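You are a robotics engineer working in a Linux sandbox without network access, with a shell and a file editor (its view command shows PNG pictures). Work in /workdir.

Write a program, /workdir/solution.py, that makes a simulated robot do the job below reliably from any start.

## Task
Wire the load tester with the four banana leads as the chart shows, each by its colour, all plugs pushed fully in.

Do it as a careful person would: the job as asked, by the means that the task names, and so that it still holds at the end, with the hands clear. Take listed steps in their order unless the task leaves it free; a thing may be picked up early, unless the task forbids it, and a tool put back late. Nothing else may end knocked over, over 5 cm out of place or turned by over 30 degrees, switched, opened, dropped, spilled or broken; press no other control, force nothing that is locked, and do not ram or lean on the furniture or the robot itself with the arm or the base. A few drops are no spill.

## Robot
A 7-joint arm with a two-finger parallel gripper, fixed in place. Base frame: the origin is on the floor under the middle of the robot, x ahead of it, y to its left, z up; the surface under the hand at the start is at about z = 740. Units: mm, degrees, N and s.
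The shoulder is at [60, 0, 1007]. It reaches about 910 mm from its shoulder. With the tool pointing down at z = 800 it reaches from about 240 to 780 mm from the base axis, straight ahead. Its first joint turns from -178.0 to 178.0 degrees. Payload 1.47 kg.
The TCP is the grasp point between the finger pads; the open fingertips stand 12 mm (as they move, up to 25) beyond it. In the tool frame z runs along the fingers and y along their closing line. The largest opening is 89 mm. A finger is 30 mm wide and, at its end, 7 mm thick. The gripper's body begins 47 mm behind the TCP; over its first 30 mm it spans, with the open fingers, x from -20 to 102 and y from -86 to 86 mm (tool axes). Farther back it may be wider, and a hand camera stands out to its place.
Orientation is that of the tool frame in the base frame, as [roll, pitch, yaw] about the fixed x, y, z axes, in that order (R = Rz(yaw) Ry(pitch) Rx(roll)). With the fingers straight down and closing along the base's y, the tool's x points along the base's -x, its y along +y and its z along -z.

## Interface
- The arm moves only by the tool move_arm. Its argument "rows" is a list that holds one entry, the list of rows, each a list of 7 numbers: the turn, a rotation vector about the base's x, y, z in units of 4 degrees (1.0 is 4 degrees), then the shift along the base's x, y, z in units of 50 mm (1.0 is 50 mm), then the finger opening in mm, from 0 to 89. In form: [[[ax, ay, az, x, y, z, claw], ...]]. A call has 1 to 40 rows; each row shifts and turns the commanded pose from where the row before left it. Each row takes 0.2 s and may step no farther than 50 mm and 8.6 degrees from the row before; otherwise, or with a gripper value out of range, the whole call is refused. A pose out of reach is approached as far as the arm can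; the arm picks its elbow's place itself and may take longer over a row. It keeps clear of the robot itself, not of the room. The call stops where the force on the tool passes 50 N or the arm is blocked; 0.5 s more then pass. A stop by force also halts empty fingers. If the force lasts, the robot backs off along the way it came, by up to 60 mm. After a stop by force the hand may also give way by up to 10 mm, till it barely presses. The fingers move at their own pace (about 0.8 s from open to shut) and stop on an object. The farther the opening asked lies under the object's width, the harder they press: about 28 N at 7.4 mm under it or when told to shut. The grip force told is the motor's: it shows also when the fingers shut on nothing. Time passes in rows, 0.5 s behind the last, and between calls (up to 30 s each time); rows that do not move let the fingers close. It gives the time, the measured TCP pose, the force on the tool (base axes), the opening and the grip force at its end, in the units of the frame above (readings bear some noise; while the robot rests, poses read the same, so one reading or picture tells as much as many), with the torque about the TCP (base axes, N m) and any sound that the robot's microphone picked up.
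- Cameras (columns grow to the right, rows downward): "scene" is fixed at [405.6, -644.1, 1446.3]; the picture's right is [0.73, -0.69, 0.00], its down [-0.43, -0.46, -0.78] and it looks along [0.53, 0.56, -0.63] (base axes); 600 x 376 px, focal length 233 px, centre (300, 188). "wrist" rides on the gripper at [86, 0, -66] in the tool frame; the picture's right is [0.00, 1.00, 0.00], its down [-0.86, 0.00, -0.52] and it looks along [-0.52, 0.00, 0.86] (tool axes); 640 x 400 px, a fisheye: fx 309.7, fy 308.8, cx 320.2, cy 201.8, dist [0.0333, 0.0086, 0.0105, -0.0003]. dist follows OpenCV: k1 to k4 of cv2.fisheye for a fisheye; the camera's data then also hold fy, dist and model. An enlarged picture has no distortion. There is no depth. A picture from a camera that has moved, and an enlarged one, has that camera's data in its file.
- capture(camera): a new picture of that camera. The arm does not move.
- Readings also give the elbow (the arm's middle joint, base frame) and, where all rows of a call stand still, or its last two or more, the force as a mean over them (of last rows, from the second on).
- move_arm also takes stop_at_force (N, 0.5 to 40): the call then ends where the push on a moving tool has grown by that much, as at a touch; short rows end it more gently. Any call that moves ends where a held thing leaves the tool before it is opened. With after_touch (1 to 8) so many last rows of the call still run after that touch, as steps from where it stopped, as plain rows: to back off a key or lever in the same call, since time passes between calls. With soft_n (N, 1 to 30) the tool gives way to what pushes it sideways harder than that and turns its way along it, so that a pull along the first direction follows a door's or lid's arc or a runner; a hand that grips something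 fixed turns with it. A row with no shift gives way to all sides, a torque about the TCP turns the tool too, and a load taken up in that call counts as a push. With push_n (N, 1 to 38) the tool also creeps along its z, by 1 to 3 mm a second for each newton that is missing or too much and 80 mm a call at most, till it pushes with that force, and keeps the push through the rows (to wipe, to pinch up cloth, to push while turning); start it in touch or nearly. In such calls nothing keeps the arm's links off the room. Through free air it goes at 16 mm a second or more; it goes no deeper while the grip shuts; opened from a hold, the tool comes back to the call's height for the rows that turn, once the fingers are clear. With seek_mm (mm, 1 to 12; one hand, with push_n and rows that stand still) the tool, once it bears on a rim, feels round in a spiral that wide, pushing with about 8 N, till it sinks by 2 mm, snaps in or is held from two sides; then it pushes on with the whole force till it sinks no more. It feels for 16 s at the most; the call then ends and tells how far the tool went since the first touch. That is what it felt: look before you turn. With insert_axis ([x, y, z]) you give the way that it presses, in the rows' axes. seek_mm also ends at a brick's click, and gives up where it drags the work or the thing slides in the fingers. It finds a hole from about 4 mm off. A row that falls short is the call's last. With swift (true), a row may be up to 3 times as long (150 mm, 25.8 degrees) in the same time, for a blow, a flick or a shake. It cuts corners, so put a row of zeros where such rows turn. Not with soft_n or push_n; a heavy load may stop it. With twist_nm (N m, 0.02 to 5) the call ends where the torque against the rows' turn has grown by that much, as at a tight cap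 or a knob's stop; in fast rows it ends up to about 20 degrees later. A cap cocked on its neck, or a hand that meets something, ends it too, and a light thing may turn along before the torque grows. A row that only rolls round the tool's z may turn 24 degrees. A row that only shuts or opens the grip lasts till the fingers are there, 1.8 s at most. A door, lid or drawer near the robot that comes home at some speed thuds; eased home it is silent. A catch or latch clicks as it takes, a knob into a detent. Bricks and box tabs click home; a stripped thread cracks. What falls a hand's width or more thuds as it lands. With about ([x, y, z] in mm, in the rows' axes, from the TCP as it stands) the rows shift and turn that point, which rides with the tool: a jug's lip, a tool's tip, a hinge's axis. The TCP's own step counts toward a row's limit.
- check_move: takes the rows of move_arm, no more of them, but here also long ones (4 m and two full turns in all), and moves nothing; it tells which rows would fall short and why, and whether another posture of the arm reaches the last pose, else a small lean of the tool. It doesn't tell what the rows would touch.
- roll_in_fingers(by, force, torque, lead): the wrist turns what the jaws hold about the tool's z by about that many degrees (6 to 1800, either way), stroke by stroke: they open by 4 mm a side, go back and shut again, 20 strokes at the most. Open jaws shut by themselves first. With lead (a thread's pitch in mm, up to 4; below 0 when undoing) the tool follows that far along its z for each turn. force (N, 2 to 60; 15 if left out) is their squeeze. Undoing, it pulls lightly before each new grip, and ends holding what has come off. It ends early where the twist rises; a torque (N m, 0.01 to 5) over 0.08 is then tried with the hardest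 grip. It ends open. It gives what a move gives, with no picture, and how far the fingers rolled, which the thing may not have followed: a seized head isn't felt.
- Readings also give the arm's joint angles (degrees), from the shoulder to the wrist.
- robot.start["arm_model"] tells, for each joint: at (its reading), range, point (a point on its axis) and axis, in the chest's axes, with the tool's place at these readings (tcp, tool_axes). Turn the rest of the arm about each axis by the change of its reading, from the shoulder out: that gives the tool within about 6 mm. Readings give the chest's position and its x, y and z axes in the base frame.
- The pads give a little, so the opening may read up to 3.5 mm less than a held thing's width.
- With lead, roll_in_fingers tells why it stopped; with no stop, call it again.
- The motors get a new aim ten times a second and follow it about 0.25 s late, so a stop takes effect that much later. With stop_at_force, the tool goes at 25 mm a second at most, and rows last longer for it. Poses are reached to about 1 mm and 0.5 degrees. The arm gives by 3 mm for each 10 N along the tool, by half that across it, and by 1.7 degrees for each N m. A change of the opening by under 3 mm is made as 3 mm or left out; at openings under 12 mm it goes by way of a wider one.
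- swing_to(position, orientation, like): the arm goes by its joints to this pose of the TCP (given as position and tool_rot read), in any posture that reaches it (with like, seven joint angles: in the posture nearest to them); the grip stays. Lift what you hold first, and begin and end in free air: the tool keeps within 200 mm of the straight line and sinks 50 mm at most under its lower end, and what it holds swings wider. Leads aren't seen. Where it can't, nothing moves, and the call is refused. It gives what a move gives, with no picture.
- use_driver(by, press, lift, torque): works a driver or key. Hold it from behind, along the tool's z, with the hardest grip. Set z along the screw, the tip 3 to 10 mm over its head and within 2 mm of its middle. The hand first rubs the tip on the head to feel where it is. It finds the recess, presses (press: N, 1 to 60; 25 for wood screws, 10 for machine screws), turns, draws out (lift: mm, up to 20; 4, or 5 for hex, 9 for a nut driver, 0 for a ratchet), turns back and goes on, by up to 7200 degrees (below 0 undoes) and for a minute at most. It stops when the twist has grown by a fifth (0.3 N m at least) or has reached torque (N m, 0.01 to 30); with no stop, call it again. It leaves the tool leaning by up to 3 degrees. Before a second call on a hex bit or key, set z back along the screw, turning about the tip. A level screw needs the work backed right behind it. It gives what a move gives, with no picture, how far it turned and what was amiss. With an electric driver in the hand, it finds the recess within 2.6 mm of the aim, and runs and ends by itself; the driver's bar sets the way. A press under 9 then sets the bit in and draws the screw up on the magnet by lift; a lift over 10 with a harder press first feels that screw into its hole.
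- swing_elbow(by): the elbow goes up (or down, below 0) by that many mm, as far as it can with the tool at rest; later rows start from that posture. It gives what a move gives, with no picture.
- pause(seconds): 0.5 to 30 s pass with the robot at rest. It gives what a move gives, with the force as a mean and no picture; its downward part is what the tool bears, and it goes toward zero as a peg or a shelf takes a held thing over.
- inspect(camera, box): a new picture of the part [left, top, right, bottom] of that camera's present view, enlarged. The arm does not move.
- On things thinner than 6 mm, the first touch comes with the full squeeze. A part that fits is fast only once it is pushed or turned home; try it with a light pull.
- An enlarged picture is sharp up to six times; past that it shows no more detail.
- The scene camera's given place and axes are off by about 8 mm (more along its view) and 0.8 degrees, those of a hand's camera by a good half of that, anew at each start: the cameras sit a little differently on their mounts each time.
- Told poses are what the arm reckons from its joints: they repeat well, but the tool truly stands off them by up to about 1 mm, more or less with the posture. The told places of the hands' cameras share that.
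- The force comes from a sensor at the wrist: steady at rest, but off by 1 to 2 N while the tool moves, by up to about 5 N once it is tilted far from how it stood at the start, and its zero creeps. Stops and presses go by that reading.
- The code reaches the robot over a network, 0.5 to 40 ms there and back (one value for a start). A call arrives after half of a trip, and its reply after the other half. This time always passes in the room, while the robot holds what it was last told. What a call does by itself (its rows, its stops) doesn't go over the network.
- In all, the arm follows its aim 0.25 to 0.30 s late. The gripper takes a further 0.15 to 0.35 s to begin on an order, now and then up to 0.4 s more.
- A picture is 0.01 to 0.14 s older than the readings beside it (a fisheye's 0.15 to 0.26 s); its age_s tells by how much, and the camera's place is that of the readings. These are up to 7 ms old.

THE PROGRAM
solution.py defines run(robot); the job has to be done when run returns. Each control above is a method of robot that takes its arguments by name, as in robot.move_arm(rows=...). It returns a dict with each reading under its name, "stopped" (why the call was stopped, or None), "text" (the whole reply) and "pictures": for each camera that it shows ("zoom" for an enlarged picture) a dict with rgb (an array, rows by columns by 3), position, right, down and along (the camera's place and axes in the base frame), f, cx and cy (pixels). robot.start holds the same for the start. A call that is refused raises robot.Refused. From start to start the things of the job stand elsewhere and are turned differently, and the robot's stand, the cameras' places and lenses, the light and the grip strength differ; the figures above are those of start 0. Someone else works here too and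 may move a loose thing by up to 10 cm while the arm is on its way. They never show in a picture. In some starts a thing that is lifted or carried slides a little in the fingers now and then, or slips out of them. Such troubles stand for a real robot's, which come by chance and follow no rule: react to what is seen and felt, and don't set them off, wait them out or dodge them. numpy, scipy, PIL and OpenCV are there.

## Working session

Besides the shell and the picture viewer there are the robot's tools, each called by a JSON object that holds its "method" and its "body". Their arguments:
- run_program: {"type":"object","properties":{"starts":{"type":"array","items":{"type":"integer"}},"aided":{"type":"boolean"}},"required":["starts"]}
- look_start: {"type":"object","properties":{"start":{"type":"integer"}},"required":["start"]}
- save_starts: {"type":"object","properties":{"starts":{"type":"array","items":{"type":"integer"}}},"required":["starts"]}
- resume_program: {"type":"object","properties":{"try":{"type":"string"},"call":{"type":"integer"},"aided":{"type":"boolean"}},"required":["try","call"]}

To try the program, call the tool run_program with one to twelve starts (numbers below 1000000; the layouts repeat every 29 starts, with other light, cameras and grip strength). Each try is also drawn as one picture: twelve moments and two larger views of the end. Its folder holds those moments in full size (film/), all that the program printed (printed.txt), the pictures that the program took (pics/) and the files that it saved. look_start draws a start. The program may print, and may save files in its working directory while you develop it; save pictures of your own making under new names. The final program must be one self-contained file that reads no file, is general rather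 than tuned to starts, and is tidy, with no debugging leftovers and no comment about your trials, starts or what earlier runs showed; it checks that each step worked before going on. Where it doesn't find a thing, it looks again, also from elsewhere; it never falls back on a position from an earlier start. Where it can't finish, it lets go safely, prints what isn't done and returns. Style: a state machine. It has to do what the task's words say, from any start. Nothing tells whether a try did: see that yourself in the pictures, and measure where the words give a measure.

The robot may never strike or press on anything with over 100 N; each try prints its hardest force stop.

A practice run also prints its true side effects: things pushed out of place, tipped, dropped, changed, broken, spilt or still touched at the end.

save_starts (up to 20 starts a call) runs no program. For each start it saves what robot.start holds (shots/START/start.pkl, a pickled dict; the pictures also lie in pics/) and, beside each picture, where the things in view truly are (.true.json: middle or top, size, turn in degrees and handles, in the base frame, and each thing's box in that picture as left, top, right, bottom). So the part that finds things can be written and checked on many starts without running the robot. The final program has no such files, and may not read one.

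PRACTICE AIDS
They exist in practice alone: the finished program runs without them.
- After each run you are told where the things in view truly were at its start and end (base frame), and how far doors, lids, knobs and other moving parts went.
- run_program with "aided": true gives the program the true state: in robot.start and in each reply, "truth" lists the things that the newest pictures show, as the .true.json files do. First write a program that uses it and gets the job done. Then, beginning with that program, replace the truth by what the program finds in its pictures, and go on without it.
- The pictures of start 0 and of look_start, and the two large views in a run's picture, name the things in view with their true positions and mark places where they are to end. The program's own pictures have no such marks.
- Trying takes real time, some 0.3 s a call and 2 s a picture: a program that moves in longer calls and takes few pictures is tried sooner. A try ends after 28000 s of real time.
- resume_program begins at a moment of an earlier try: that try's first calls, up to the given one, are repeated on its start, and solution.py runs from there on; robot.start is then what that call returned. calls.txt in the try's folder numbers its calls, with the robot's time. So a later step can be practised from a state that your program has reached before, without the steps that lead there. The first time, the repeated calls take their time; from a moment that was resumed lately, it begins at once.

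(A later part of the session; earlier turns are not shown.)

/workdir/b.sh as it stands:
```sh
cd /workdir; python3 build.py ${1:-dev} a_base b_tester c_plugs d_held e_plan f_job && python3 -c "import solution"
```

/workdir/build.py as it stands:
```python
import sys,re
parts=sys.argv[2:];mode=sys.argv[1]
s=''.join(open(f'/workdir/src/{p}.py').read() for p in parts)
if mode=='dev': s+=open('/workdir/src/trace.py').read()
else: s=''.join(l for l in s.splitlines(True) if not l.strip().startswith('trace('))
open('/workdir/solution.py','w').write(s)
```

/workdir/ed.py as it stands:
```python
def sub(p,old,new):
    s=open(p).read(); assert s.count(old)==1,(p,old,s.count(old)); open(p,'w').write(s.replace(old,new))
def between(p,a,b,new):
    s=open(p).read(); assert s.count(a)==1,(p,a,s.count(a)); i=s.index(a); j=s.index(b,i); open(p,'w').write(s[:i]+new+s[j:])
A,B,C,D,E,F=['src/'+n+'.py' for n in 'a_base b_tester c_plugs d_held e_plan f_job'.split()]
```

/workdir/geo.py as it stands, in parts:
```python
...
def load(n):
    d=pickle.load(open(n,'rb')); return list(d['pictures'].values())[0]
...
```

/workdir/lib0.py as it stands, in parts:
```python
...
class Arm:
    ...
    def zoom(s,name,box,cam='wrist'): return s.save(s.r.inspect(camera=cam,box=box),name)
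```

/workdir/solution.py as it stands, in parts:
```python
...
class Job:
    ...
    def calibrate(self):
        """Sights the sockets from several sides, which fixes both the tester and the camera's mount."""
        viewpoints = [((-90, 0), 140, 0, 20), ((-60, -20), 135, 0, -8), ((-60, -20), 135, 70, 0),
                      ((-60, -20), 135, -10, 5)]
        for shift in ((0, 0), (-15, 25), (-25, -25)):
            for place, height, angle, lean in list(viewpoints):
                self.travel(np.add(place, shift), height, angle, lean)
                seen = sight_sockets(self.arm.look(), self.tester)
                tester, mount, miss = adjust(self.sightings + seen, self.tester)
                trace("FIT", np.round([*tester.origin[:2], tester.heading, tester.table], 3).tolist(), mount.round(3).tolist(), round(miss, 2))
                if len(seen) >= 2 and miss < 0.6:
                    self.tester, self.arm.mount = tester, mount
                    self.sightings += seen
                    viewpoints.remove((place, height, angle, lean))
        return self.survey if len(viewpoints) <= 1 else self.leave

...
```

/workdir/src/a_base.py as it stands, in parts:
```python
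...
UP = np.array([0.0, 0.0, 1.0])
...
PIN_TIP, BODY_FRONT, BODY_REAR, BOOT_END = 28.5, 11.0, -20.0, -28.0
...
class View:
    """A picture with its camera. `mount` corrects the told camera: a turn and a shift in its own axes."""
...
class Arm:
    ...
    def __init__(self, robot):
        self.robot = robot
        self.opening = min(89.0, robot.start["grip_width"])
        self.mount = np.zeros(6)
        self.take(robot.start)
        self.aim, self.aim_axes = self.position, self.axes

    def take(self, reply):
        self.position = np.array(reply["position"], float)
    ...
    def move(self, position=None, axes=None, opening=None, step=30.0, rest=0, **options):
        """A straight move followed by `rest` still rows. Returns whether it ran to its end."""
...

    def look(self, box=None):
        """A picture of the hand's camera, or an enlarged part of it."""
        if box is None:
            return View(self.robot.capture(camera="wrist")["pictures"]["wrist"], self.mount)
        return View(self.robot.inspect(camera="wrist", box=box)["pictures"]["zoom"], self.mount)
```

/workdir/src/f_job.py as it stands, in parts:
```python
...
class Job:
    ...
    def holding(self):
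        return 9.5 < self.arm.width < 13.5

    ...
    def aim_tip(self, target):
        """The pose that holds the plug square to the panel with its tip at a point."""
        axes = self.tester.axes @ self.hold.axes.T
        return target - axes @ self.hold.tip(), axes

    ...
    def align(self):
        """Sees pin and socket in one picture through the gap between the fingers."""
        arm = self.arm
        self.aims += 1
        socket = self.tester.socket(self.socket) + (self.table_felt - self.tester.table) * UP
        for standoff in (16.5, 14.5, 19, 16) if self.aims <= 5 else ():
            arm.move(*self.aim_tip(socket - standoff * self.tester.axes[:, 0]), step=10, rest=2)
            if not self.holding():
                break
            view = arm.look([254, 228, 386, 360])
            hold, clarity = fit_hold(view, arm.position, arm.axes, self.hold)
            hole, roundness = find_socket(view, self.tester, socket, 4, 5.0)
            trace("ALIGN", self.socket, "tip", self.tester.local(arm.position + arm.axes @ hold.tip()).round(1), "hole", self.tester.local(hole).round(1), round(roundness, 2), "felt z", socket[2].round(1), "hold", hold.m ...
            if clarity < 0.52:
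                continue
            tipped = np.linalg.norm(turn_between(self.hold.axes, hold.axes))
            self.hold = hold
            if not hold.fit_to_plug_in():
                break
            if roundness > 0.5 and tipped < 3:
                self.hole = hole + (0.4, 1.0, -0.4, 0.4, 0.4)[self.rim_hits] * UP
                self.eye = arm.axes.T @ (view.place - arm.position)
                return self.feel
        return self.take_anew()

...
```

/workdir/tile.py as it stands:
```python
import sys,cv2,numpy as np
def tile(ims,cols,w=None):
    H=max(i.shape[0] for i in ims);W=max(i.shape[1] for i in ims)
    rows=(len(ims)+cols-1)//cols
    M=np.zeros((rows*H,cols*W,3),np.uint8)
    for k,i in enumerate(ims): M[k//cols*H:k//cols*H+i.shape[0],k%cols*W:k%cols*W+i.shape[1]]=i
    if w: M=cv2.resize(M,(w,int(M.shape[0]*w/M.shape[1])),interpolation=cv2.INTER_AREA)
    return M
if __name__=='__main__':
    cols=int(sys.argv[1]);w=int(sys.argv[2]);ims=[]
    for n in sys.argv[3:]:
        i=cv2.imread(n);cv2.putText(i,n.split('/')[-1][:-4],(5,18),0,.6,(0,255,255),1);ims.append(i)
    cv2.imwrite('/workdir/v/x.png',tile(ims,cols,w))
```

```bash
cd /workdir && cat dev.py; ls runs/027_start32/pics | wc -l; ls runs/027_start32/pics | head -30; for r in runs/027_*; do echo $r $(grep ALIGN $r/log.txt | sed 's/.*\] \([0-9.]*\) felt.*/\1/' | sort -n | head -6 | tr '\n' ' '); grep FIT $r/log.txt | tail -1; done
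```

```text
from solution import *
import json,glob,time,pickle
from tile import tile
def pic(f):
    d=json.load(open(f[:-4]+'.json'));d['rgb']=cv2.imread(f)[...,::-1].copy();return d
COL=dict(red=(0,0,255),yellow=(0,220,255),blue=(255,80,0),black=(255,255,255))
def draw(m,plugs,k=1):
    im=np.clip(m.rgb[...,::-1],0,255).astype(np.uint8).copy();mk=np.zeros(im.shape,np.float32)
    for c in COLOURS: mk+=m.leads[c][...,None]*COL[c]
    mk=np.clip(mk,0,255).astype(np.uint8)
    for p in plugs:
        q=np.array([p.point(a,b) for a,b in [(-20,6),(11,6),(11,0),(28,0),(11,0),(11,-6),(-20,-6)]]);q=((q-m.low)/m.cell)[:,::-1]
        for i in(im,mk): cv2.polylines(i,[(q*16).astype(np.int32)],True,(0,255,0),1,cv2.LINE_AA,4)
    return im[::-1,::-1].copy(),mk[::-1,::-1].copy()
def draw_hold(v,p,R,h):
    im=v.rgb[...,::-1].copy();im=(255*(im/255.)**.7).astype(np.uint8)
    i,o,w=plug_edges()
    for q in v.pixels(p+(h.middle+(i+o)/2@h.axes.T)@R.T): cv2.circle(im,(int(q[0]*16),int(q[1]*16)),28,(0,255,0),-1,cv2.LINE_AA,4)
    return im
import re
def fit_of(r):
    l=[x for x in open(r+'/log.txt') if x.startswith('FIT')][-1].replace('np.float64','')
    a,b=re.findall(r'\[.*?\]',l);return Tester(*eval(a)),np.array(eval(b))
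def overviews(r):
    t,m=fit_of(r);out=[]
    for f in sorted(glob.glob(r+'/pics/*wrist.png'),key=lambda f:int(f.split('/')[-1].split('_')[0])):
        d=json.load(open(f[:-4]+'.json'))
        if d['along'][2]<-.92 and d['position'][2]>1000: out.append(f)
    return out
def tool_pose(start,P):
    s=pickle.load(open(f'shots/{start%29}/start.pkl','rb')) if isinstance(start,int) else start
    W=s['pictures']['wrist'];C0=np.array([W['right'],W['down'],W['along']]).T;R0=turn('xyz',s['tool_rot'])
    C=np.array([P['right'],P['down'],P['along']]).T
    R=Rotation.from_matrix(C@C0.T@R0).as_matrix()
    return np.array(P['position'])-R@R0.T@(np.array(W['position'])-s['position']),R
def zooms(r,lo,hi):
    return [f for f in sorted(glob.glob(r+'/pics/*zoom.png'),key=lambda f:int(f.split('/')[-1].split('_')[0])) if lo<json.load(open(f[:-4]+'.json'))['f']<hi]
388
000_scene.json
000_scene.png
000_wrist.json
000_wrist.png
004_wrist.json
004_wrist.png
007_zoom.json
007_zoom.png
009_zoom.json
009_zoom.png
011_zoom.json
011_zoom.png
013_wrist.json
013_wrist.png
016_wrist.json
016_wrist.png
018_wrist.json
018_wrist.png
021_wrist.json
021_wrist.png
023_wrist.json
023_wrist.png
026_zoom.json
026_zoom.png
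045_wrist.json
045_wrist.png
047_zoom.json
047_zoom.png
064_wrist.json
064_wrist.png
runs/027_start30 0.83 0.84 0.84 0.84 0.86 0.88
FIT [619.15, 250.016, 45.095, 739.859] [0.163, 0.649, 0.349, 2.056, -2.261, -2.797] 0.07
runs/027_start32 0.0 0.0 0.0 0.0 0.0 0.0
FIT [549.404, 319.87, 45.186, 740.167] [0.154, 0.3, 0.224, -6.253, -3.55, 8.938] 0.16
runs/027_start34 0.84 0.85 0.85 0.85 0.88 0.89
FIT [565.095, -161.321, 0.112, 740.069] [-0.056, 0.285, -0.115, 4.739, 3.991, -5.15] 0.19
runs/027_start39 0.84 0.84 0.85 0.85 0.9 0.9
FIT [584.444, 356.072, 45.256, 740.477] [-0.156, 0.306, 0.012, 1.932, 2.299, 0.975] 0.15
runs/027_start40 0.85 0.85 0.86 0.86 0.89 0.9
FIT [513.981, 355.429, 45.093, 740.081] [-0.009, 0.455, -0.159, 0.382, -0.244, -6.331] 0.11
runs/027_start43 0.86 0.86 0.86 0.87 0.88 0.89
FIT [584.943, 284.587, 45.067, 740.295] [-0.301, 0.606, -0.219, -0.159, -0.308, 5.45] 0.11
runs/027_start44 0.85 0.86 0.86 0.87 0.89 0.9
FIT [586.002, 354.636, 44.952, 740.183] [-0.21, 0.219, 0.021, 1.077, 4.384, -19.283] 0.11
runs/027_start47 0.84 0.85 0.86 0.86 0.88 0.89
FIT [584.972, 425.673, 44.821, 739.858] [0.021, 0.378, -0.157, 1.262, 1.139, -3.12] 0.15
runs/027_start64 0.84 0.86 0.86 0.86 0.87 0.89
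FIT [583.817, 356.368, 45.461, 739.798] [0.268, 0.696, -0.088, -5.07, 0.154, -9.674] 0.15
runs/027_start67 0.11 0.12 0.16 0.19 0.19 0.19
FIT [620.254, 320.295, 45.113, 740.015] [-0.132, 0.207, -0.216, -6.349, -4.078, 9.727] 0.17
runs/027_start71 0.83 0.84 0.84 0.85 0.88 0.88
FIT [514.163, 355.234, 44.949, 740.005] [0.159, -0.013, -0.036, 0.384, -0.072, 5.991] 0.21
runs/027_start74 0.71 0.73 0.84 0.85 0.85 0.85
FIT [653.919, 285.242, 44.982, 740.061] [-0.055, 0.153, 0.015, 0.623, -0.145, 8.04] 0.18
```

```bash
cd /workdir && cat > t23.py <<'E'
from dev import *
import sys
ims=[]
for r,ks in (('runs/027_start32',[0,1,2,8,9,10]),('runs/027_start67',[0,1,2]),('runs/027_start44',[0,2]),('runs/027_start74',[0])):
    Z=[f for f in sorted(glob.glob(r+'/pics/*zoom.png'),key=lambda f:int(f.split('/')[-1].split('_')[0]))]
    fs=[round(json.load(open(f[:-4]+'.json'))['f']) for f in Z]
    top=max(fs);Z=[f for f,x in zip(Z,fs) if x>top-20]
    for k in ks:
        im=cv2.imread(Z[k]);im=(255*(im/255.)**.7).astype(np.uint8);im=cv2.resize(im,(400,400));cv2.putText(im,r[-2:]+' %d'%k,(5,20),0,.6,(0,255,0),1);ims.append(im)
cv2.imwrite('v/x.png',tile(ims,3))
E
python3 t23.py
```

```text
(no output)
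```

View /workdir/v/x.png

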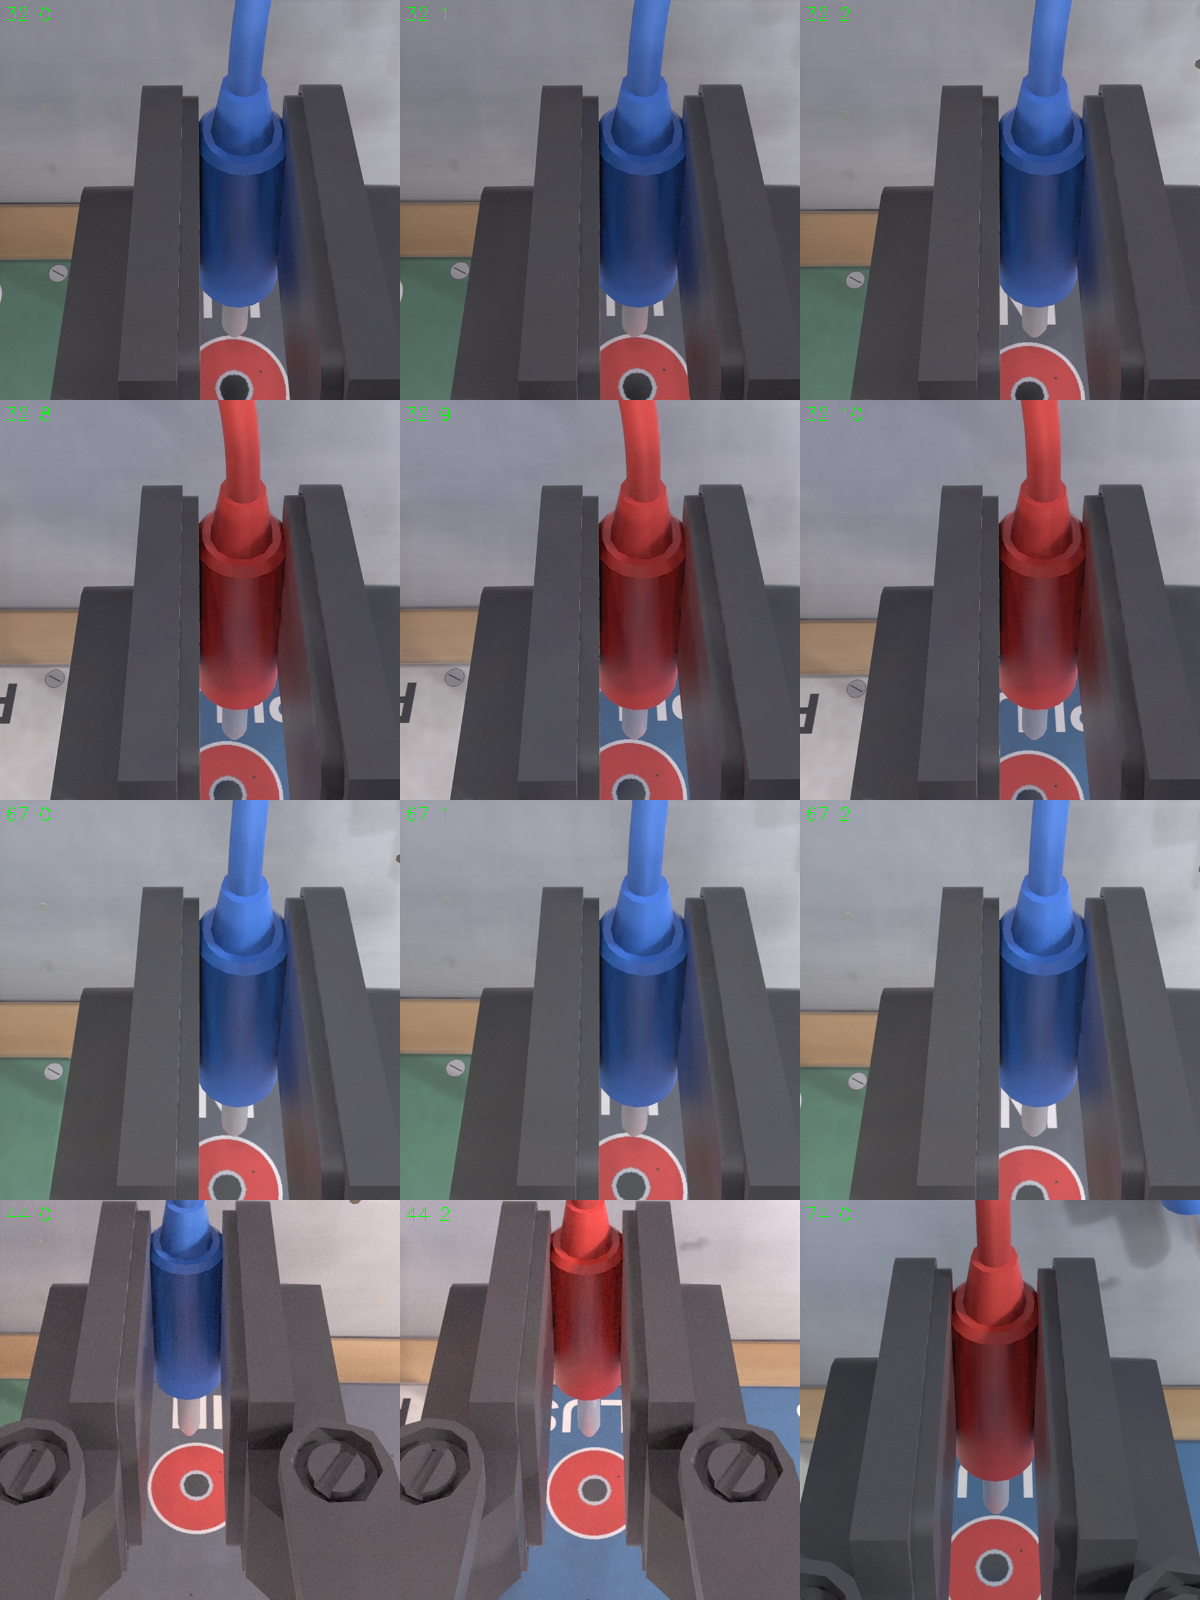

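```bash
cd /workdir && cat > e6.py <<'E'
from ed import *
sub(A,'''        self.aim, self.aim_axes = self.position, self.axes

    def take(''','''        self.aim, self.aim_axes = self.first_pose = self.position, self.axes

    def take(''')
sub(A,'''    def look(self, box=None):''','''    def box_around(self, points, size):
        """The square part of the hand camera's view that has some points in the room in its middle."""
        position, axes = self.first_pose
        first_view = View(self.robot.start["pictures"]["wrist"], self.mount)
        pixels = first_view.pixels(position + (np.array(points) - self.position) @ self.axes @ axes.T)
        corner = np.clip(pixels.mean(0) - size / 2, 0, np.array(first_view.rgb.shape[1::-1]) - size)
        return [round(edge) for edge in (*corner, *corner + size)]

    def look(self, box=None):''')
sub(F,'''        for standoff in (16.5, 14.5, 19, 16) if self.aims <= 5 else ():
            arm.move(*self.aim_tip(socket - standoff * self.tester.axes[:, 0]), step=10, rest=2)
            if not self.holding():
                break
            view = arm.look([254, 228, 386, 360])
''','''        off_centre = 0.5 * arm.mount[3] * arm.axes[:, 1]
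        for attempt, standoff in enumerate((16.5, 14.5, 19, 16) if self.aims <= 5 else ()):
            arm.move(*self.aim_tip(socket - standoff * self.tester.axes[:, 0] + off_centre), step=10, rest=2)
            if not self.holding():
                break
            boot = arm.position + arm.axes @ (self.hold.middle + BOOT_END * self.hold.axes[:, 0])
            view = arm.look(arm.box_around([boot, socket + 4 * UP], 132))
''')
sub(F,'''            if roundness > 0.5 and tipped < 3:
                self.hole = hole + (0.4, 1.0, -0.4, 0.4, 0.4)[self.rim_hits] * UP
''','''            if tipped < 3 and (roundness > 0.5 or attempt >= 2):
                self.hole = (hole if roundness > 0.5 else socket) + (0.4, 1.0, -0.4, 0.4, 0.4)[self.rim_hits] * UP
''')
E
python3 e6.py && sh b.sh && python3 lint.py; python3 sm.py runs/027_start{67,74,39,71,64} | cut -c1-200
```

```text
long lines: []
--- 027_start67
yel(-84,-195)-18° s-0.1 SET DOWN -95 -220 0 aside 
yel(-70,-146)-18° s-0.3 SET DOWN -80 -185 0 aside 
bla(-66,-61)4° s-0.1 SET DOWN -80 -45 0 aside 
blu(-172,157)3° s-0.2 h[-0.8 0.2 1]0.92 h[-0.1 -0.0 -0]0.91 h[-0.4 -0.1 -1]0.92 h[0.1 0.3 0]0.92 SET DOWN -80 -85 0 
blu(-158,92)52° sw(23,-3) s-0.3 SET DOWN -155 45 0 aside 
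blu(-146,67)28° sw(21,11) s3.3 SET DOWN -155 45 0 aside 
red(-80,115)4° s-0.3 h[-1.4 0.0 0]0.95 h[0.5 0.1 0]0.95 f1.8 snap >1 home 16.8 19 
red(-67,53)18° s-0.2 h[-1.9 -0.1 -0]0.78 h[0.3 0.4 -0]0.87 f1.5 snap >2 home 17.2 20 
blu(-72,-88)-2° s-0.5 h[-1.4 0.1 1]0.91 h[0.5 -0.1 0]0.92 f1.2 snap >6 home 17.2 19 
blu(-144,61)61° s-0.1 h[-1.6 0.1 0]0.93 f0.4 snap >5 home 18.4 20 
bla(-70,-9)5° s-0.1 h[-1.2 0.1 1]0.91 h[0.2 -0.0 -0]0.91 f1.6 snap >0 home 17.0 20 
bla(-69,-44)-51° o32 s-0.7 h[0.3 -0.1 1]0.89 h[-0.6 0.4 0]0.89 h[0.8 -0.3 0]0.86 h[-0.5 0.2 -0]0.89 SET DOWN -80 -35 0 
bla(-61,-35)-56° o34 s-0.9 h[0.7 -0.0 1]0.89 h[-0.4 0.3 -0]0.89 h[0.1 -0.5 0]0.88 h[0.2 0.2 0]0.87 SET DOWN -80 -25 0 
bla(-57,-22)-48° o32 s-0.7 h[0.6 0.3 2]0.89 h[-0.0 -0.1 -0]0.89 h[0.1 -0.1 1]0.86 h[0.5 0.1 0]0.86 SET DOWN -80 -30 0 
bla(-49,-24)-47° TOW@-35.0(-73,1) by45>(-116.,20.) s-0.5 TOW width 7.2 FAILED black 20.0 
bla(-87,-1)-43° o29 s-0.6 h[0.3 0.0 0]0.88 h[0.2 -0.1 0]0.9 h[-0.2 0.2 -0]0.88 h[0.1 -0.1 0]0.89 SET DOWN -80 -30 0 
bla(-50,-25)-47° o29 s-0.4 h[-0.2 0.1 1]0.88 h[-0.3 0.1 -0]0.89 h[0.0 -0.2 -0]0.87 h[-0.1 0.1 1]0.88 SET DOWN -80 -25 0 
bla(-74,-36)-50° o32 s-0.6 h[0.7 0.1 1]0.87 h[-0.0 -0.2 -0]0.88 h[-0.6 0.2 -1]0.88 h[-0.1 -0.2 1]0.88 SET DOWN -80 -25 0 
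bla(-73,-36)-49° TOW@-35.0(-96,-9) by45>(-136.,15.) s-0.8 TOW width 7.6 FAILED black 19.6 
yel(-67,-187)-10° s-0.0 h[-2.7 -0.2 -0]0.82 h[0.5 0.3 1]0.87 f1.2 snap >3 home 17.0 20 
yel(-106,-217)-44° s-0.4 h[-1.2 0.3 1]0.95 h[0.0 -0.2 -0]0.94 f1.0 snap >7 home 17.0 19 
bla(-117,-4)-53° o34 sw(40,-27) s-0.8 TAUT h[5.4 -0.1 1]0.88 h[0.2 0.2 1]0.85 h[-0.3 -0.1 -1]0.88 h[-0.3 0.2 -0]0.84 SET DOWN -110 45 0 
bla(-111,-2)-41° o27 sw(9,-9) s3.7 SET DOWN -110 -10 0 
bla(-99,-18)-38° @-15.0 o25 sw(0,0) s-0.5 h[-0.9 0.2 2]0.88 h[-0.3 -0.2 -0]0.88 h[0.2 0.1 0]0.84 h[0.2 0.1 0]0.88 SET DOWN -114 -15 0 
bla(-100,-20)-27° s-0.3 h[-1.0 -0.1 0]0.89 f1.2 snap >4 home 17.0 28 PRESS width 7.6 >6 short 17.1 35 PRESS width 7.6 >7 short 16.9 36 
seats 0:0.75/0.25 1:0.25/1.0 2:1.0/-0.25 3:0.0/1.0 4:0.25/-0.5 5:-0.5/0.5 6:1.75/0.5 7:0.75/1.25 6:2.0/0.75 7:0.75/1.25 7:0.75/1.5
--- 027_start74
blu(-48,161)21° s-1.1 SET DOWN -80 170 0 aside 
red(-85,53)7° s-0.9 h[-1.0 1.1 1]0.9 f1.7 snap >1 home 17.0 20 
red(-77,-6)-33° s-1.0 h[-0.1 0.7 1]0.8 f1.8 snap >2 home 17.4 21 
bla(-53,-54)8° s-1.2 SET DOWN -80 -10 0 aside 
bla(-48,-106)8° s-1.1 SET DOWN -80 -45 0 aside 
blu(-67,209)20° s-1.1 h[0.1 1.1 2]0.83 f2.9 snap >5 home 16.9 20 
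blu(-69,162)52° TOW@-145.0(-161,50) by142>(-256.,-55.) s-1.0 TOW width 3.0 
blu(-201,34)106° s-0.8 h[0.4 1.1 -0]0.9 f3.4 h[1.0 -0.1 -1]0.93 f0.9 snap >6 home 17.1 19 
bla(-70,-8)16° s-1.1 h[-1.0 1.0 1]0.83 f1.8 snap >0 home 17.0 21 
bla(-66,-44)-50° o27 s-1.5 h[0.6 0.9 2]0.83 f3.1 h[0.5 0.0 -2]0.86 f0.4 snap >4 home 17.2 20 
yel(-80,-199)24° s-1.1 h[-1.4 1.0 1]0.92 f2.7 snap >7 home 17.0 23 
yel(-45,-252)9° L9.0 s-1.1 h[-2.9 0.8 1]0.86 f2.0 snap >3 home 17.0 23 PRESS width 7.6 >1 short 17.7 38 
seats 0:1.25/0.5 1:0.5/1.5 1:0.5/1.5 2:0.5/-0.25 3:-0.75/0.5 4:-0.25/-0.75 5:-1.0/0.25 6:-0.5/-1.25 7:-1.25/-0.5
--- 027_start39
yel(-130,-188)-20° s-0.4 SET DOWN -140 -220 0 aside 
yel(-97,-139)-28° s-0.3 SET DOWN -110 -185 0 aside 
bla(-113,-49)-0° @-15.0 sw(0,0) s6.9 FAILED black 20.1 
bla(-114,-49)-0° o22 sw(25,10) s8.8 FAILED black 22.0 
bla(-114,-49)-0° @-28.0 s-0.4 SET DOWN -112 -10 0 aside 
bla(-94,-64)22° s-0.1 SET DOWN -110 -45 0 aside 
blu(-87,178)-18° o27 s-0.6 h[0.2 0.6 0]0.87 f1.1 snap >5 home 17.0 21 
blu(-80,115)37° s-0.2 h[-0.3 0.3 -1]0.87 f1.2 snap >6 home 16.9 21 
red(-102,63)-30° o27 s-0.5 h[-0.2 0.6 0]0.93 f1.7 snap >1 home 17.1 22 
red(-126,13)-42° o32 s-0.9 h[0.5 0.5 2]0.81 f2.4 snap >2 home 16.9 20 
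bla(-87,-11)8° s-0.4 h[-0.7 0.5 0]0.83 f2.3 snap >0 home 17.0 20 
bla(-96,-38)-57° o38 s-1.1 h[1.0 0.6 1]0.85 f2.0 snap >4 home 16.9 28 
yel(-96,-187)-17° s-0.4 h[-1.3 0.7 1]0.81 f1.7 snap >3 home 17.4 20 
yel(-125,-228)-49° o22 s-0.3 h[-1.0 0.5 0]0.93 f0.4 snap >7 home 16.8 30 PRESS width 8.1 >6 short 17.1 37 PRESS width 8.1 >7 short 17.0 36 
seats 0:-0.25/-0.5 1:-0.75/0.25 2:0.75/-0.25 3:-0.25/0.5 4:0.75/0.25 5:0.0/1.0 6:1.5/0.5 7:1.0/1.25 6:2.0/1.0 7:1.25/1.5 7:0.25/0.75
--- 027_start71
bla(-78,-58)-1° s-0.3 SET DOWN -110 -10 0 aside 
bla(-80,-110)-1° s-0.3 SET DOWN -95 -45 0 aside 
blu(-76,232)18° s-0.4 h[-0.2 -0.3 1]0.92 f1.5 snap >5 home 17.0 22 
blu(-57,171)29° TOW@-205.0(-194,32) by170>(-196.,-175.) s-0.2 TOW width 2.9 
blu(-183,-4)110° @5.0 o22 sw(-9,47) s-0.4 SET DOWN -154 50 0 
blu(-157,54)58° sw(-7,4) s3.2 SET DOWN -170 50 0 
blu(-159,55)50° sw(-3,3) s3.3 SET DOWN -170 50 0 
blu(-158,54)48° sw(-3,3) s3.0 SET DOWN -170 50 0 
blu(-158,56)46° sw(0,0) s-0.0 h[-1.3 -0.1 -1]0.9 f0.8 snap >6 home 17.2 21 
red(-77,25)0° @-34.0 sw(12,0) s-0.2 SET DOWN -132 50 0 
red(-98,50)0° s-0.4 h[-0.9 -0.2 1]0.93 f1.1 snap >1 home 17.0 19 
red(-67,5)-22° o22 sw(0,0) s2.6 SET DOWN -80 20 0 
red(-64,15)-22° o22 s-0.1 h[-0.8 -0.0 1]0.8 f1.3 snap >2 home 17.1 20 
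bla(-96,-9)7° s-0.4 h[-1.1 -0.3 1]0.92 f1.4 snap >0 home 17.0 19 
bla(-83,-45)-54° o38 s-1.1 h[1.7 -0.3 1]0.91 f1.7 snap >4 home 17.1 22 
yel(-48,-207)6° s-0.3 h[-1.6 0.1 0]0.89 f1.1 snap >7 home 17.3 21 
yel(-35,-263)10° s-0.0 h[-0.5 -0.1 0]0.86 f1.2 snap >3 home 17.2 21 
seats 0:1.0/0.5 1:0.25/1.0 2:1.0/0.5 3:0.25/1.0 4:0.75/0.25 5:0.25/1.25 6:0.75/-0.25 7:-0.25/1.0
--- 027_start64
bla(-52,-27)5° s-0.2 SET DOWN -80 -10 0 aside 
yel(-145,-176)-27° s-0.3 SET DOWN -155 -220 0 aside 
bla(-48,-79)4° s-0.3 SET DOWN -80 -45 0 aside 
yel(-122,-131)-15° s-0.3 SET DOWN -140 -185 0 aside 
blu(-58,197)-6° o22 s-0.5 h[-0.6 0.4 0]0.83 f0.9 snap >5 home 17.2 20 
blu(-65,136)46° s-0.1 h[-0.5 0.2 1]0.84 f0.3 snap >6 home 16.9 23 
red(-82,68)12° s-0.3 h[-1.0 0.2 0]0.91 f2.2 snap >1 home 16.8 22 
red(-67,10)-21° sw(0,0) s-0.6 h[-0.9 0.4 0]0.8 f1.8 snap >2 home 17.3 24 
bla(-69,-10)8° s-0.3 h[-0.5 0.4 0]0.85 f2.7 snap >0 home 17.0 22 
bla(-67,-46)-51° o34 s-1.2 h[0.7 0.3 1]0.8 f1.7 snap >4 home 17.4 20 
yel(-127,-187)-12° s-0.4 h[0.0 0.2 1]0.87 f1.9 snap >3 home 17.0 22 
yel(-142,-226)-57° o27 s-0.6 h[-0.9 0.6 0]0.89 f-0.0 snap >7 home 17.2 22 PRESS width 7.6 >4 short 17.6 35 PRESS width 7.6 >5 short 16.9 37 PRESS width 7.6 >6 short 16.5 34 PRESS width 7.6 >7 short 16
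seats 0:-1.0/-1.5 1:-1.25/-0.75 2:0.25/-0.75 3:-0.5/0.0 4:1.25/0.75 5:0.75/1.75 4:1.5/0.5 5:0.5/1.5 5:0.75/1.5 6:1.75/1.0 7:1.25/1.5 6:2.25/1.25 7:1.5/1.5 7:1.5/2.0
```

```bash
cd /workdir && cat > e7.py <<'E'
from ed import *
sub(F,'''                      ((-60, -20), 135, -10, 5)]
''','''                      ((-60, -160), 135, 0, 5), ((-60, 160), 135, 0, 5)]
''')
sub(F,"len(viewpoints) <= 1 else","len(viewpoints) <= 2 else")
E
python3 e7.py && sh b.sh && python3 lint.py; cp solution.py solution_028.py; cat src/c_plugs.py src/e_plan.py
```

```text
long lines: []


# ---------------------------------------------------------------- seeing the leads

@dataclass
class Plug:
    """A plug on the table: its middle (u, v) and where its pin points, 0 being at the panel."""
    colour: str
    place: np.ndarray
    angle: float
    score: float

    def point(self, along, across=0.0):
        return self.place + along * direction(self.angle) + across * direction(self.angle + 90)

    def overlaps(self, other):
        spine = np.linspace(BOOT_END, BODY_FRONT, 14)[:, None]
        return np.linalg.norm(self.point(spine)[:, None] - other.point(spine), axis=2).min() < PLUG_RADIUS


def offsets(points, place, angle):
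    return (points - place) @ direction(angle), (points - place) @ direction(angle + 90)


def count_within(points, place, angle, half_length, half_width):
    along, across = offsets(points, place, angle)
    return np.count_nonzero((np.abs(along) < half_length) & (np.abs(across) < half_width))


def strip(along, across):
    """Sample points of a rectangle beside a plug's axis and of its mirror image."""
    grid = np.stack(np.meshgrid(np.linspace(*along), np.linspace(*across)), -1).reshape(-1, 2)
    return np.vstack([grid, grid * [1, -1]])


class TableMap:
    """The leads as seen from straight above, drawn at a height over the table. On the mat, whatever has less than
    the share `dark` of its brightness counts as black."""

    BODY = strip((-18, 9, 10), (1.3, 4.2, 2))
    BOOT = strip((-27, -22, 3), (0.6, 1.6, 2))
    FLANKS = strip((-28, 12, 11), (8.5, 10.5, 2))
    AHEAD = strip((16, 24, 4), (1.3, 4.2, 2))
    CABLE = strip((-22, -6, 9), (0.3, 1.0, 2))
    BESIDE_CABLE = strip((-22, -6, 9), (5.0, 7.0, 2))
    RIM = np.vstack([strip((-19, 10, 20), (4.4, 5.6, 3)), strip((7.5, 11, 6), (0.5, 4, 4)),
                     strip((-20, -16.5, 6), (4.6, 5.6, 3))])
    HALO = np.vstack([strip((-19, 10, 20), (6.4, 7.6, 3)), strip((12.5, 16, 6), (0.5, 4, 4)),
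                      strip((-25, -21.5, 6), (4.6, 5.6, 3))])

    def __init__(self, view, tester, low, high, cell, height=PLUG_RADIUS, dark=0.5):
        self.low, self.cell = np.array(low, float), cell
        self.camera = tester.local(view.place) - (tester.table + height) * UP
        u, v = np.meshgrid(*(np.arange(a, b, cell) for a, b in zip(low, high)), indexing="ij")
        points = tester.world(u, v, tester.table + height)
        self.shown = view.shows(points) & ((u < -8) | (np.abs(v) > 240))
        self.rgb = view.sample(points) + 1
        mat = np.median(self.rgb[self.shown], axis=0) if self.shown.any() else np.full(3, 128.0)
        light = np.where(self.shown, (self.rgb / mat).mean(2), 1.0).astype(np.float32)
        small = cv2.resize(light, None, fx=cell / 4, fy=cell / 4, interpolation=cv2.INTER_AREA)
        around = cv2.resize(ndimage.percentile_filter(small, 65, size=11), light.shape[::-1])
        along_panel = cv2.resize(ndimage.percentile_filter(small, 65, size=(1, 21)), light.shape[::-1])
        light = np.where(u > -40, np.minimum(around, along_panel), around)
        relative = self.rgb / mat / np.clip(light, 0.4, 1.5)[..., None]
        shares = colour_shares(relative, np.where(np.abs(v) < MAT_HALF_WIDTH, dark, 0.5))
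        gloss = colour_shares(relative, 0.74)["black"]   # counts where it lies between black edges
        shares["black"] = np.minimum(gloss, cv2.morphologyEx(shares["black"], cv2.MORPH_CLOSE, self.disc(7.0)))
        self.leads = {colour: self.thin_parts(share * self.shown) for colour, share in shares.items()}
        self.any_lead = np.minimum(sum(self.leads.values()), 1)
        self.bridged = {colour: np.maximum(own, 0.6 * self.any_lead) for colour, own in self.leads.items()}

    def disc(self, diameter):
        return cv2.getStructuringElement(cv2.MORPH_ELLIPSE, (int(diameter / self.cell) | 1,) * 2)

    def thin_parts(self, share):
        """Drops specks and things far too broad for a lead."""
        broad = ndimage.uniform_filter(share, int(36 / self.cell), mode="nearest") > 0.8
        blobs, _ = ndimage.label(share > 0.3)
        keep = np.bincount(blobs.ravel()) * self.cell ** 2 > 20
        return share * keep[blobs] * ~ndimage.maximum_filter(broad, int(44 / self.cell))

    def read(self, image, places):
        return ndimage.map_coordinates(image, np.moveaxis((places - self.low) / self.cell, -1, 0), order=1)

    def cover(self, image, shape, poses):
        """The mean of an image over a shape laid at each pose (u, v, angle)."""
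        cos, sin = direction(poses[..., 2:])
        return self.read(image, np.stack([poses[..., :1] + shape[:, 0] * cos - shape[:, 1] * sin,
                                          poses[..., 1:2] + shape[:, 0] * sin + shape[:, 1] * cos], -1)).mean(-1)

    def follow(self, colour, place, angle):
        """How clearly a cable comes up to a place from about an angle, and the angle that fits best."""
        poses = np.array([[*place, angle + bend] for bend in range(-45, 46, 3)])
        fits = (self.cover(self.bridged[colour], self.CABLE, poses)
                - self.cover(self.leads[colour], self.BESIDE_CABLE, poses))
        return fits.max(), poses[fits.argmax(), 2]

    def cable(self, plug):
        """Spots along a plug's cable: how far behind its middle, where, and the cable's angle there."""
        place, angle = plug.point(BOOT_END + 3), plug.angle
        for along in np.arange(BOOT_END - 7, -230, -10):
            clarity, angle = self.follow(plug.colour, place, angle)
            if clarity < 0.3:
                return
            place = place - 10 * direction(angle)
            yield along, place, angle

    def crossings(self, plug):
        """Where along a plug and its cable another lead lies over it, the farthest first."""
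        spots = [(along, plug.point(along), plug.angle) for along in (BODY_FRONT - 2, BOOT_END + 3)]
        alongs, places, angles = map(np.array, zip(*spots, *self.cable(plug)))
        steps = np.arange(alongs[-1], alongs[0])
        poses = np.transpose([np.interp(-steps, -alongs, values) for values in (*places.T, angles)])
        own = np.max([self.cover(self.leads[plug.colour], np.array([[0, side]]), poses) for side in (-1, 0, 1)], 0)
        return steps[self.read(self.any_lead, poses[:, :2]) - own > 0.6]

    def likeness(self, colour, poses):
        """How much a plug of a colour seems to lie at each pose. Another may lie along one of its flanks."""
        own, filled = self.leads[colour], self.bridged[colour]
        freer, fuller = np.sort([self.cover(own, flank, poses) for flank in np.split(self.FLANKS, 2)], axis=0)
        return (self.cover(filled, self.BODY, poses) - 0.4 * freer - 0.15 * fuller
                + 0.2 * (self.cover(filled, self.BOOT, poses) - 1) - 0.35 * self.cover(own, self.AHEAD, poses))

    def plugs(self, colour):
        """Everything that looks like a lying plug of this colour, the clearest first."""
        thick = cv2.GaussianBlur(self.leads[colour], (0, 0), 4 / self.cell)
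        peaks = np.argwhere((thick > 0.55) & (thick == ndimage.maximum_filter(thick, size=int(9 / self.cell))))
        angle, slide, side = np.meshgrid(np.arange(-180, 180, 6.0), np.arange(-10, 20, 2.0), np.arange(-8, 9, 2.0))
        shifts = np.moveaxis(slide * direction(angle) + side * direction(angle + 90), 0, -1)
        found = []
        for peak in peaks:
            poses = np.concatenate([self.low + peak * self.cell + shifts, angle[..., None]], -1).reshape(-1, 3)
            poses = poses[self.read(self.bridged[colour], poses[:, :2]) > 0.3]
            score = self.likeness(colour, poses)
            for _ in range(2):
                if score.max(initial=0) < 0.5:
                    break
                best = poses[score.argmax()]
                plug = Plug(colour, best[:2], best[2], score.max())
                hidden = 1 - self.cover(self.shown.astype(float), self.FLANKS, best)
                plug.score -= 0.3 * ramp(len(list(self.cable(plug))), 4, 0) + 0.5 * hidden
                found.append(plug)
                score[np.abs(offsets(poses[:, :2], plug.place, plug.angle)[1]) < 10] = 0
        plugs = []
        for plug in sorted(found, key=lambda plug: -plug.score):
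            if plug.score > 0.5 and not any(plug.overlaps(kept) for kept in plugs):
                plugs.append(plug)
        return plugs

    def refine(self, plug):
        """The plug's pose fitted to its outline."""
        outline = cv2.GaussianBlur(self.leads[plug.colour], (0, 0), 0.5 / self.cell)
        start = np.r_[plug.place, plug.angle]
        fit = minimize(lambda pose: self.cover(outline, self.HALO, pose) - self.cover(outline, self.RIM, pose),
                       start, method="Nelder-Mead",
                       options={"initial_simplex": np.vstack([start, start + np.diag([1.0, 1.0, 3.0])]),
                                "xatol": 0.02, "fatol": 1e-4})
        return Plug(plug.colour, fit.x[:2], wrap(fit.x[2]), plug.score)

    def other_plugs(self, plug):
        """Dots on whatever is as thick as a plug, leaving out `plug` itself."""
        solid = (self.any_lead > 0.5).astype(np.uint8)
        corners = [(plug.point(along, across) - self.low)[::-1] / self.cell
                   for along, across in ((BOOT_END, -7), (BOOT_END, 7), (BODY_FRONT + 2, 7), (BODY_FRONT + 2, -7))]
        cv2.fillConvexPoly(solid, np.round(corners).astype(np.int32), 0)
        return self.low + self.cell * np.argwhere(cv2.morphologyEx(solid, cv2.MORPH_OPEN, self.disc(8.5)))

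    def obstacles(self, colour, plug, raised):
        """Where the lead of a colour may be, leaving out `plug` itself. Its height is not seen, so each dot gives
        several places along its line of sight; a `raised` lead hangs from a socket."""
        dots = self.low + self.cell * np.argwhere(self.leads[colour] > 0.5)
        along, across = offsets(dots, plug.place, plug.angle)
        beside = (along > -45) & (along < 17) & (np.abs(across) < 11.5)
        if colour == plug.colour:
            dots = dots[~beside]
        elif colour == "black":
            dots = dots[~(beside & ((np.abs(across) > 4) | (along < BODY_REAR) | (along > BODY_FRONT)))]
        lowest = np.interp(dots[:, :1], [-130, -50], [-4, 25 if raised else -4])
        highest = np.interp(dots[:, :1], [-230, -90], [6, 36 if raised else 6])
        return np.vstack([dots - (dots - self.camera[:2]) * height / self.camera[2]
                          for height in np.linspace(lowest, highest, 3)])

    def seat_gap(self, colour, socket):
        """How far the plug in a socket stands out, from where its shoulder is; None if no plug is there."""
        middles = SOCKET_V[socket] + np.arange(-4, 4.1, 0.25)
        poses = np.c_[np.full_like(middles, -22.0), middles, np.zeros_like(middles)]
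        own = self.leads[colour]
        body = self.cover(own, strip((-6, 6, 7), (2.5, 5.5, 4)), poses)
        middle = middles[np.argmax(body - self.cover(own, strip((-6, 6, 7), (6.5, 9.5, 4)), poses))]
        if body.max() < 0.4:
            return None
        gaps = np.arange(-3, 18, 0.25)
        edge = np.c_[np.linspace(0.25, 5, 10), np.zeros(10)]
        steps = []
        for side in (-4.7, 4.7):
            poses = np.c_[BODY_REAR - BODY_FRONT - gaps, np.full_like(gaps, middle + side), np.zeros_like(gaps)]
            step = self.cover(self.any_lead, edge, poses) - self.cover(self.any_lead, -edge, poses)
            steps.append((step.max(), gaps[step.argmax()]))
        trace("seat", socket, colour, "body", body.max().round(2), "side", middle - SOCKET_V[socket], np.round(steps, 2).tolist())
        clear = [gap for step, gap in steps if step > 0.6] or [max(steps)[1]]
        return np.mean(clear) if np.ptp(clear) < 2 else min(clear)


# ---------------------------------------------------------------- planning

@dataclass
class Grip:
    """How the fingers take a lead on the table: where along it, at which place and hand angle, how wide open,
    and whether the wrong way round."""
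    along: float
    place: np.ndarray
    angle: float
    opening: float
    reverse: bool


def seated_outlines(sockets):
    """Points (u, v) around the plugs in these sockets."""
    corners = ((-5, PLUG_RADIUS), (-18, PLUG_RADIUS), (BODY_REAR - BODY_FRONT, PLUG_RADIUS), (BOOT_END - BODY_FRONT, 3))
    return np.array([(u, SOCKET_V[socket] + side * half) for socket in sockets
                     for u, half in corners for side in (-1, 1)]).reshape(-1, 2)


def make_way(lanes, sockets):
    """Where the loose plugs have to lie, so that a lead in these sockets buries none of them. `lanes` gives each
    plug's v by (colour, number); they keep their order, and a lead goes to one side as a whole."""
    edges = [SOCKET_V[socket] for socket in sockets]
    moved = dict(lanes)
    for side in (-1, 1):
        limit = max(side * edge for edge in edges) + LANE
        for key in sorted(lanes, key=lambda key: side * lanes[key]):
            middle = np.mean([v for other, v in lanes.items() if other[0] == key[0]])
            if (middle > np.mean(edges)) == (side > 0) and side * lanes[key] < limit - 8:
                moved[key] = side * limit
                limit += LANE
    return moved


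def next_lead(loose, wiring, filled, failures):
    """The colour to do next, in the order that needs the least moving aside, and the lanes for the other plugs.
    A begun lead is finished first, as its seated end springs the loose one toward the panel."""
    options = []
    for order in itertools.permutations(sorted({plug.colour for plug in loose})):
        lanes = {(plug.colour, i): plug.place[1] for i, plug in enumerate(loose)}
        cost, stages = 60.0 * failures[order[0]], []
        for place, colour in enumerate(order):
            sockets = [socket for socket, wanted in enumerate(wiring) if wanted == colour]
            others = {key: v for key, v in lanes.items() if key[0] != colour}
            cost += sum(5 * max(0.0, abs(v - SOCKET_V[socket]) - 340)
                        for key, v in lanes.items() if key[0] == colour for socket in sockets)
            lanes = make_way(others, sockets)
            cost += sum(abs(lanes[key] - v) for key, v in others.items())
            cost += 400.0 * place * any(wiring[socket] == colour for socket in filled)
            stages.append({i: v for (_, i), v in lanes.items()})
        options.append((cost, order[0], stages[0]))
    return min(options, key=lambda option: option[0])[1:]


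def first_move(plugs, sockets):
    """Which of a lead's loose plugs goes to which of its empty sockets first. Its cable should not come to lie
    over the other plug, cross it closely, or drag it far."""
    def harm(move):
        plug, socket = move
        cost = 0.001 * abs(SOCKET_V[socket] - plug.place[1])
        for other in plugs:
            if other is not plug:
                side = np.sign(plug.place[1] - other.place[1])
                span = side * (SOCKET_V[socket] - other.place[1])
                cost += np.interp(span, [-330, -200, -120, -25, 25, 48, 200, 330], [2, 0.5, 2, 3, 3, 0, 0, 1.5])
                cost += 0.4 * any(side * (rest - socket) < 0 for rest in sockets)
        return cost

    return min(itertools.product(plugs, sockets), key=harm)


def landing_offset(obstacles, place, angle, room, variant):
    """Where beside a buried plug the shut fingers can come down, to sweep the cables off it from there."""
    options = []
    for along, across in itertools.product(np.arange(-48, 49, 12), np.arange(-36, 37, 4)):
        offset = along * direction(angle) + across * direction(angle + 90)
        if room(place + offset):
            hits = count_within(obstacles, place + offset, angle, FINGER_HALF_WIDTH + 3, 10)
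            options.append((30 * np.log1p(hits) + np.hypot(along, across) - 0.2 * along, tuple(offset)))
    distinct = []
    for _, offset in sorted(options):
        if all(np.linalg.norm(np.subtract(offset, other)) > 20 for other in distinct):
            distinct.append(offset)
    return np.array(distinct[variant % min(3, len(distinct))] if distinct else (0.0, 0.0))
```

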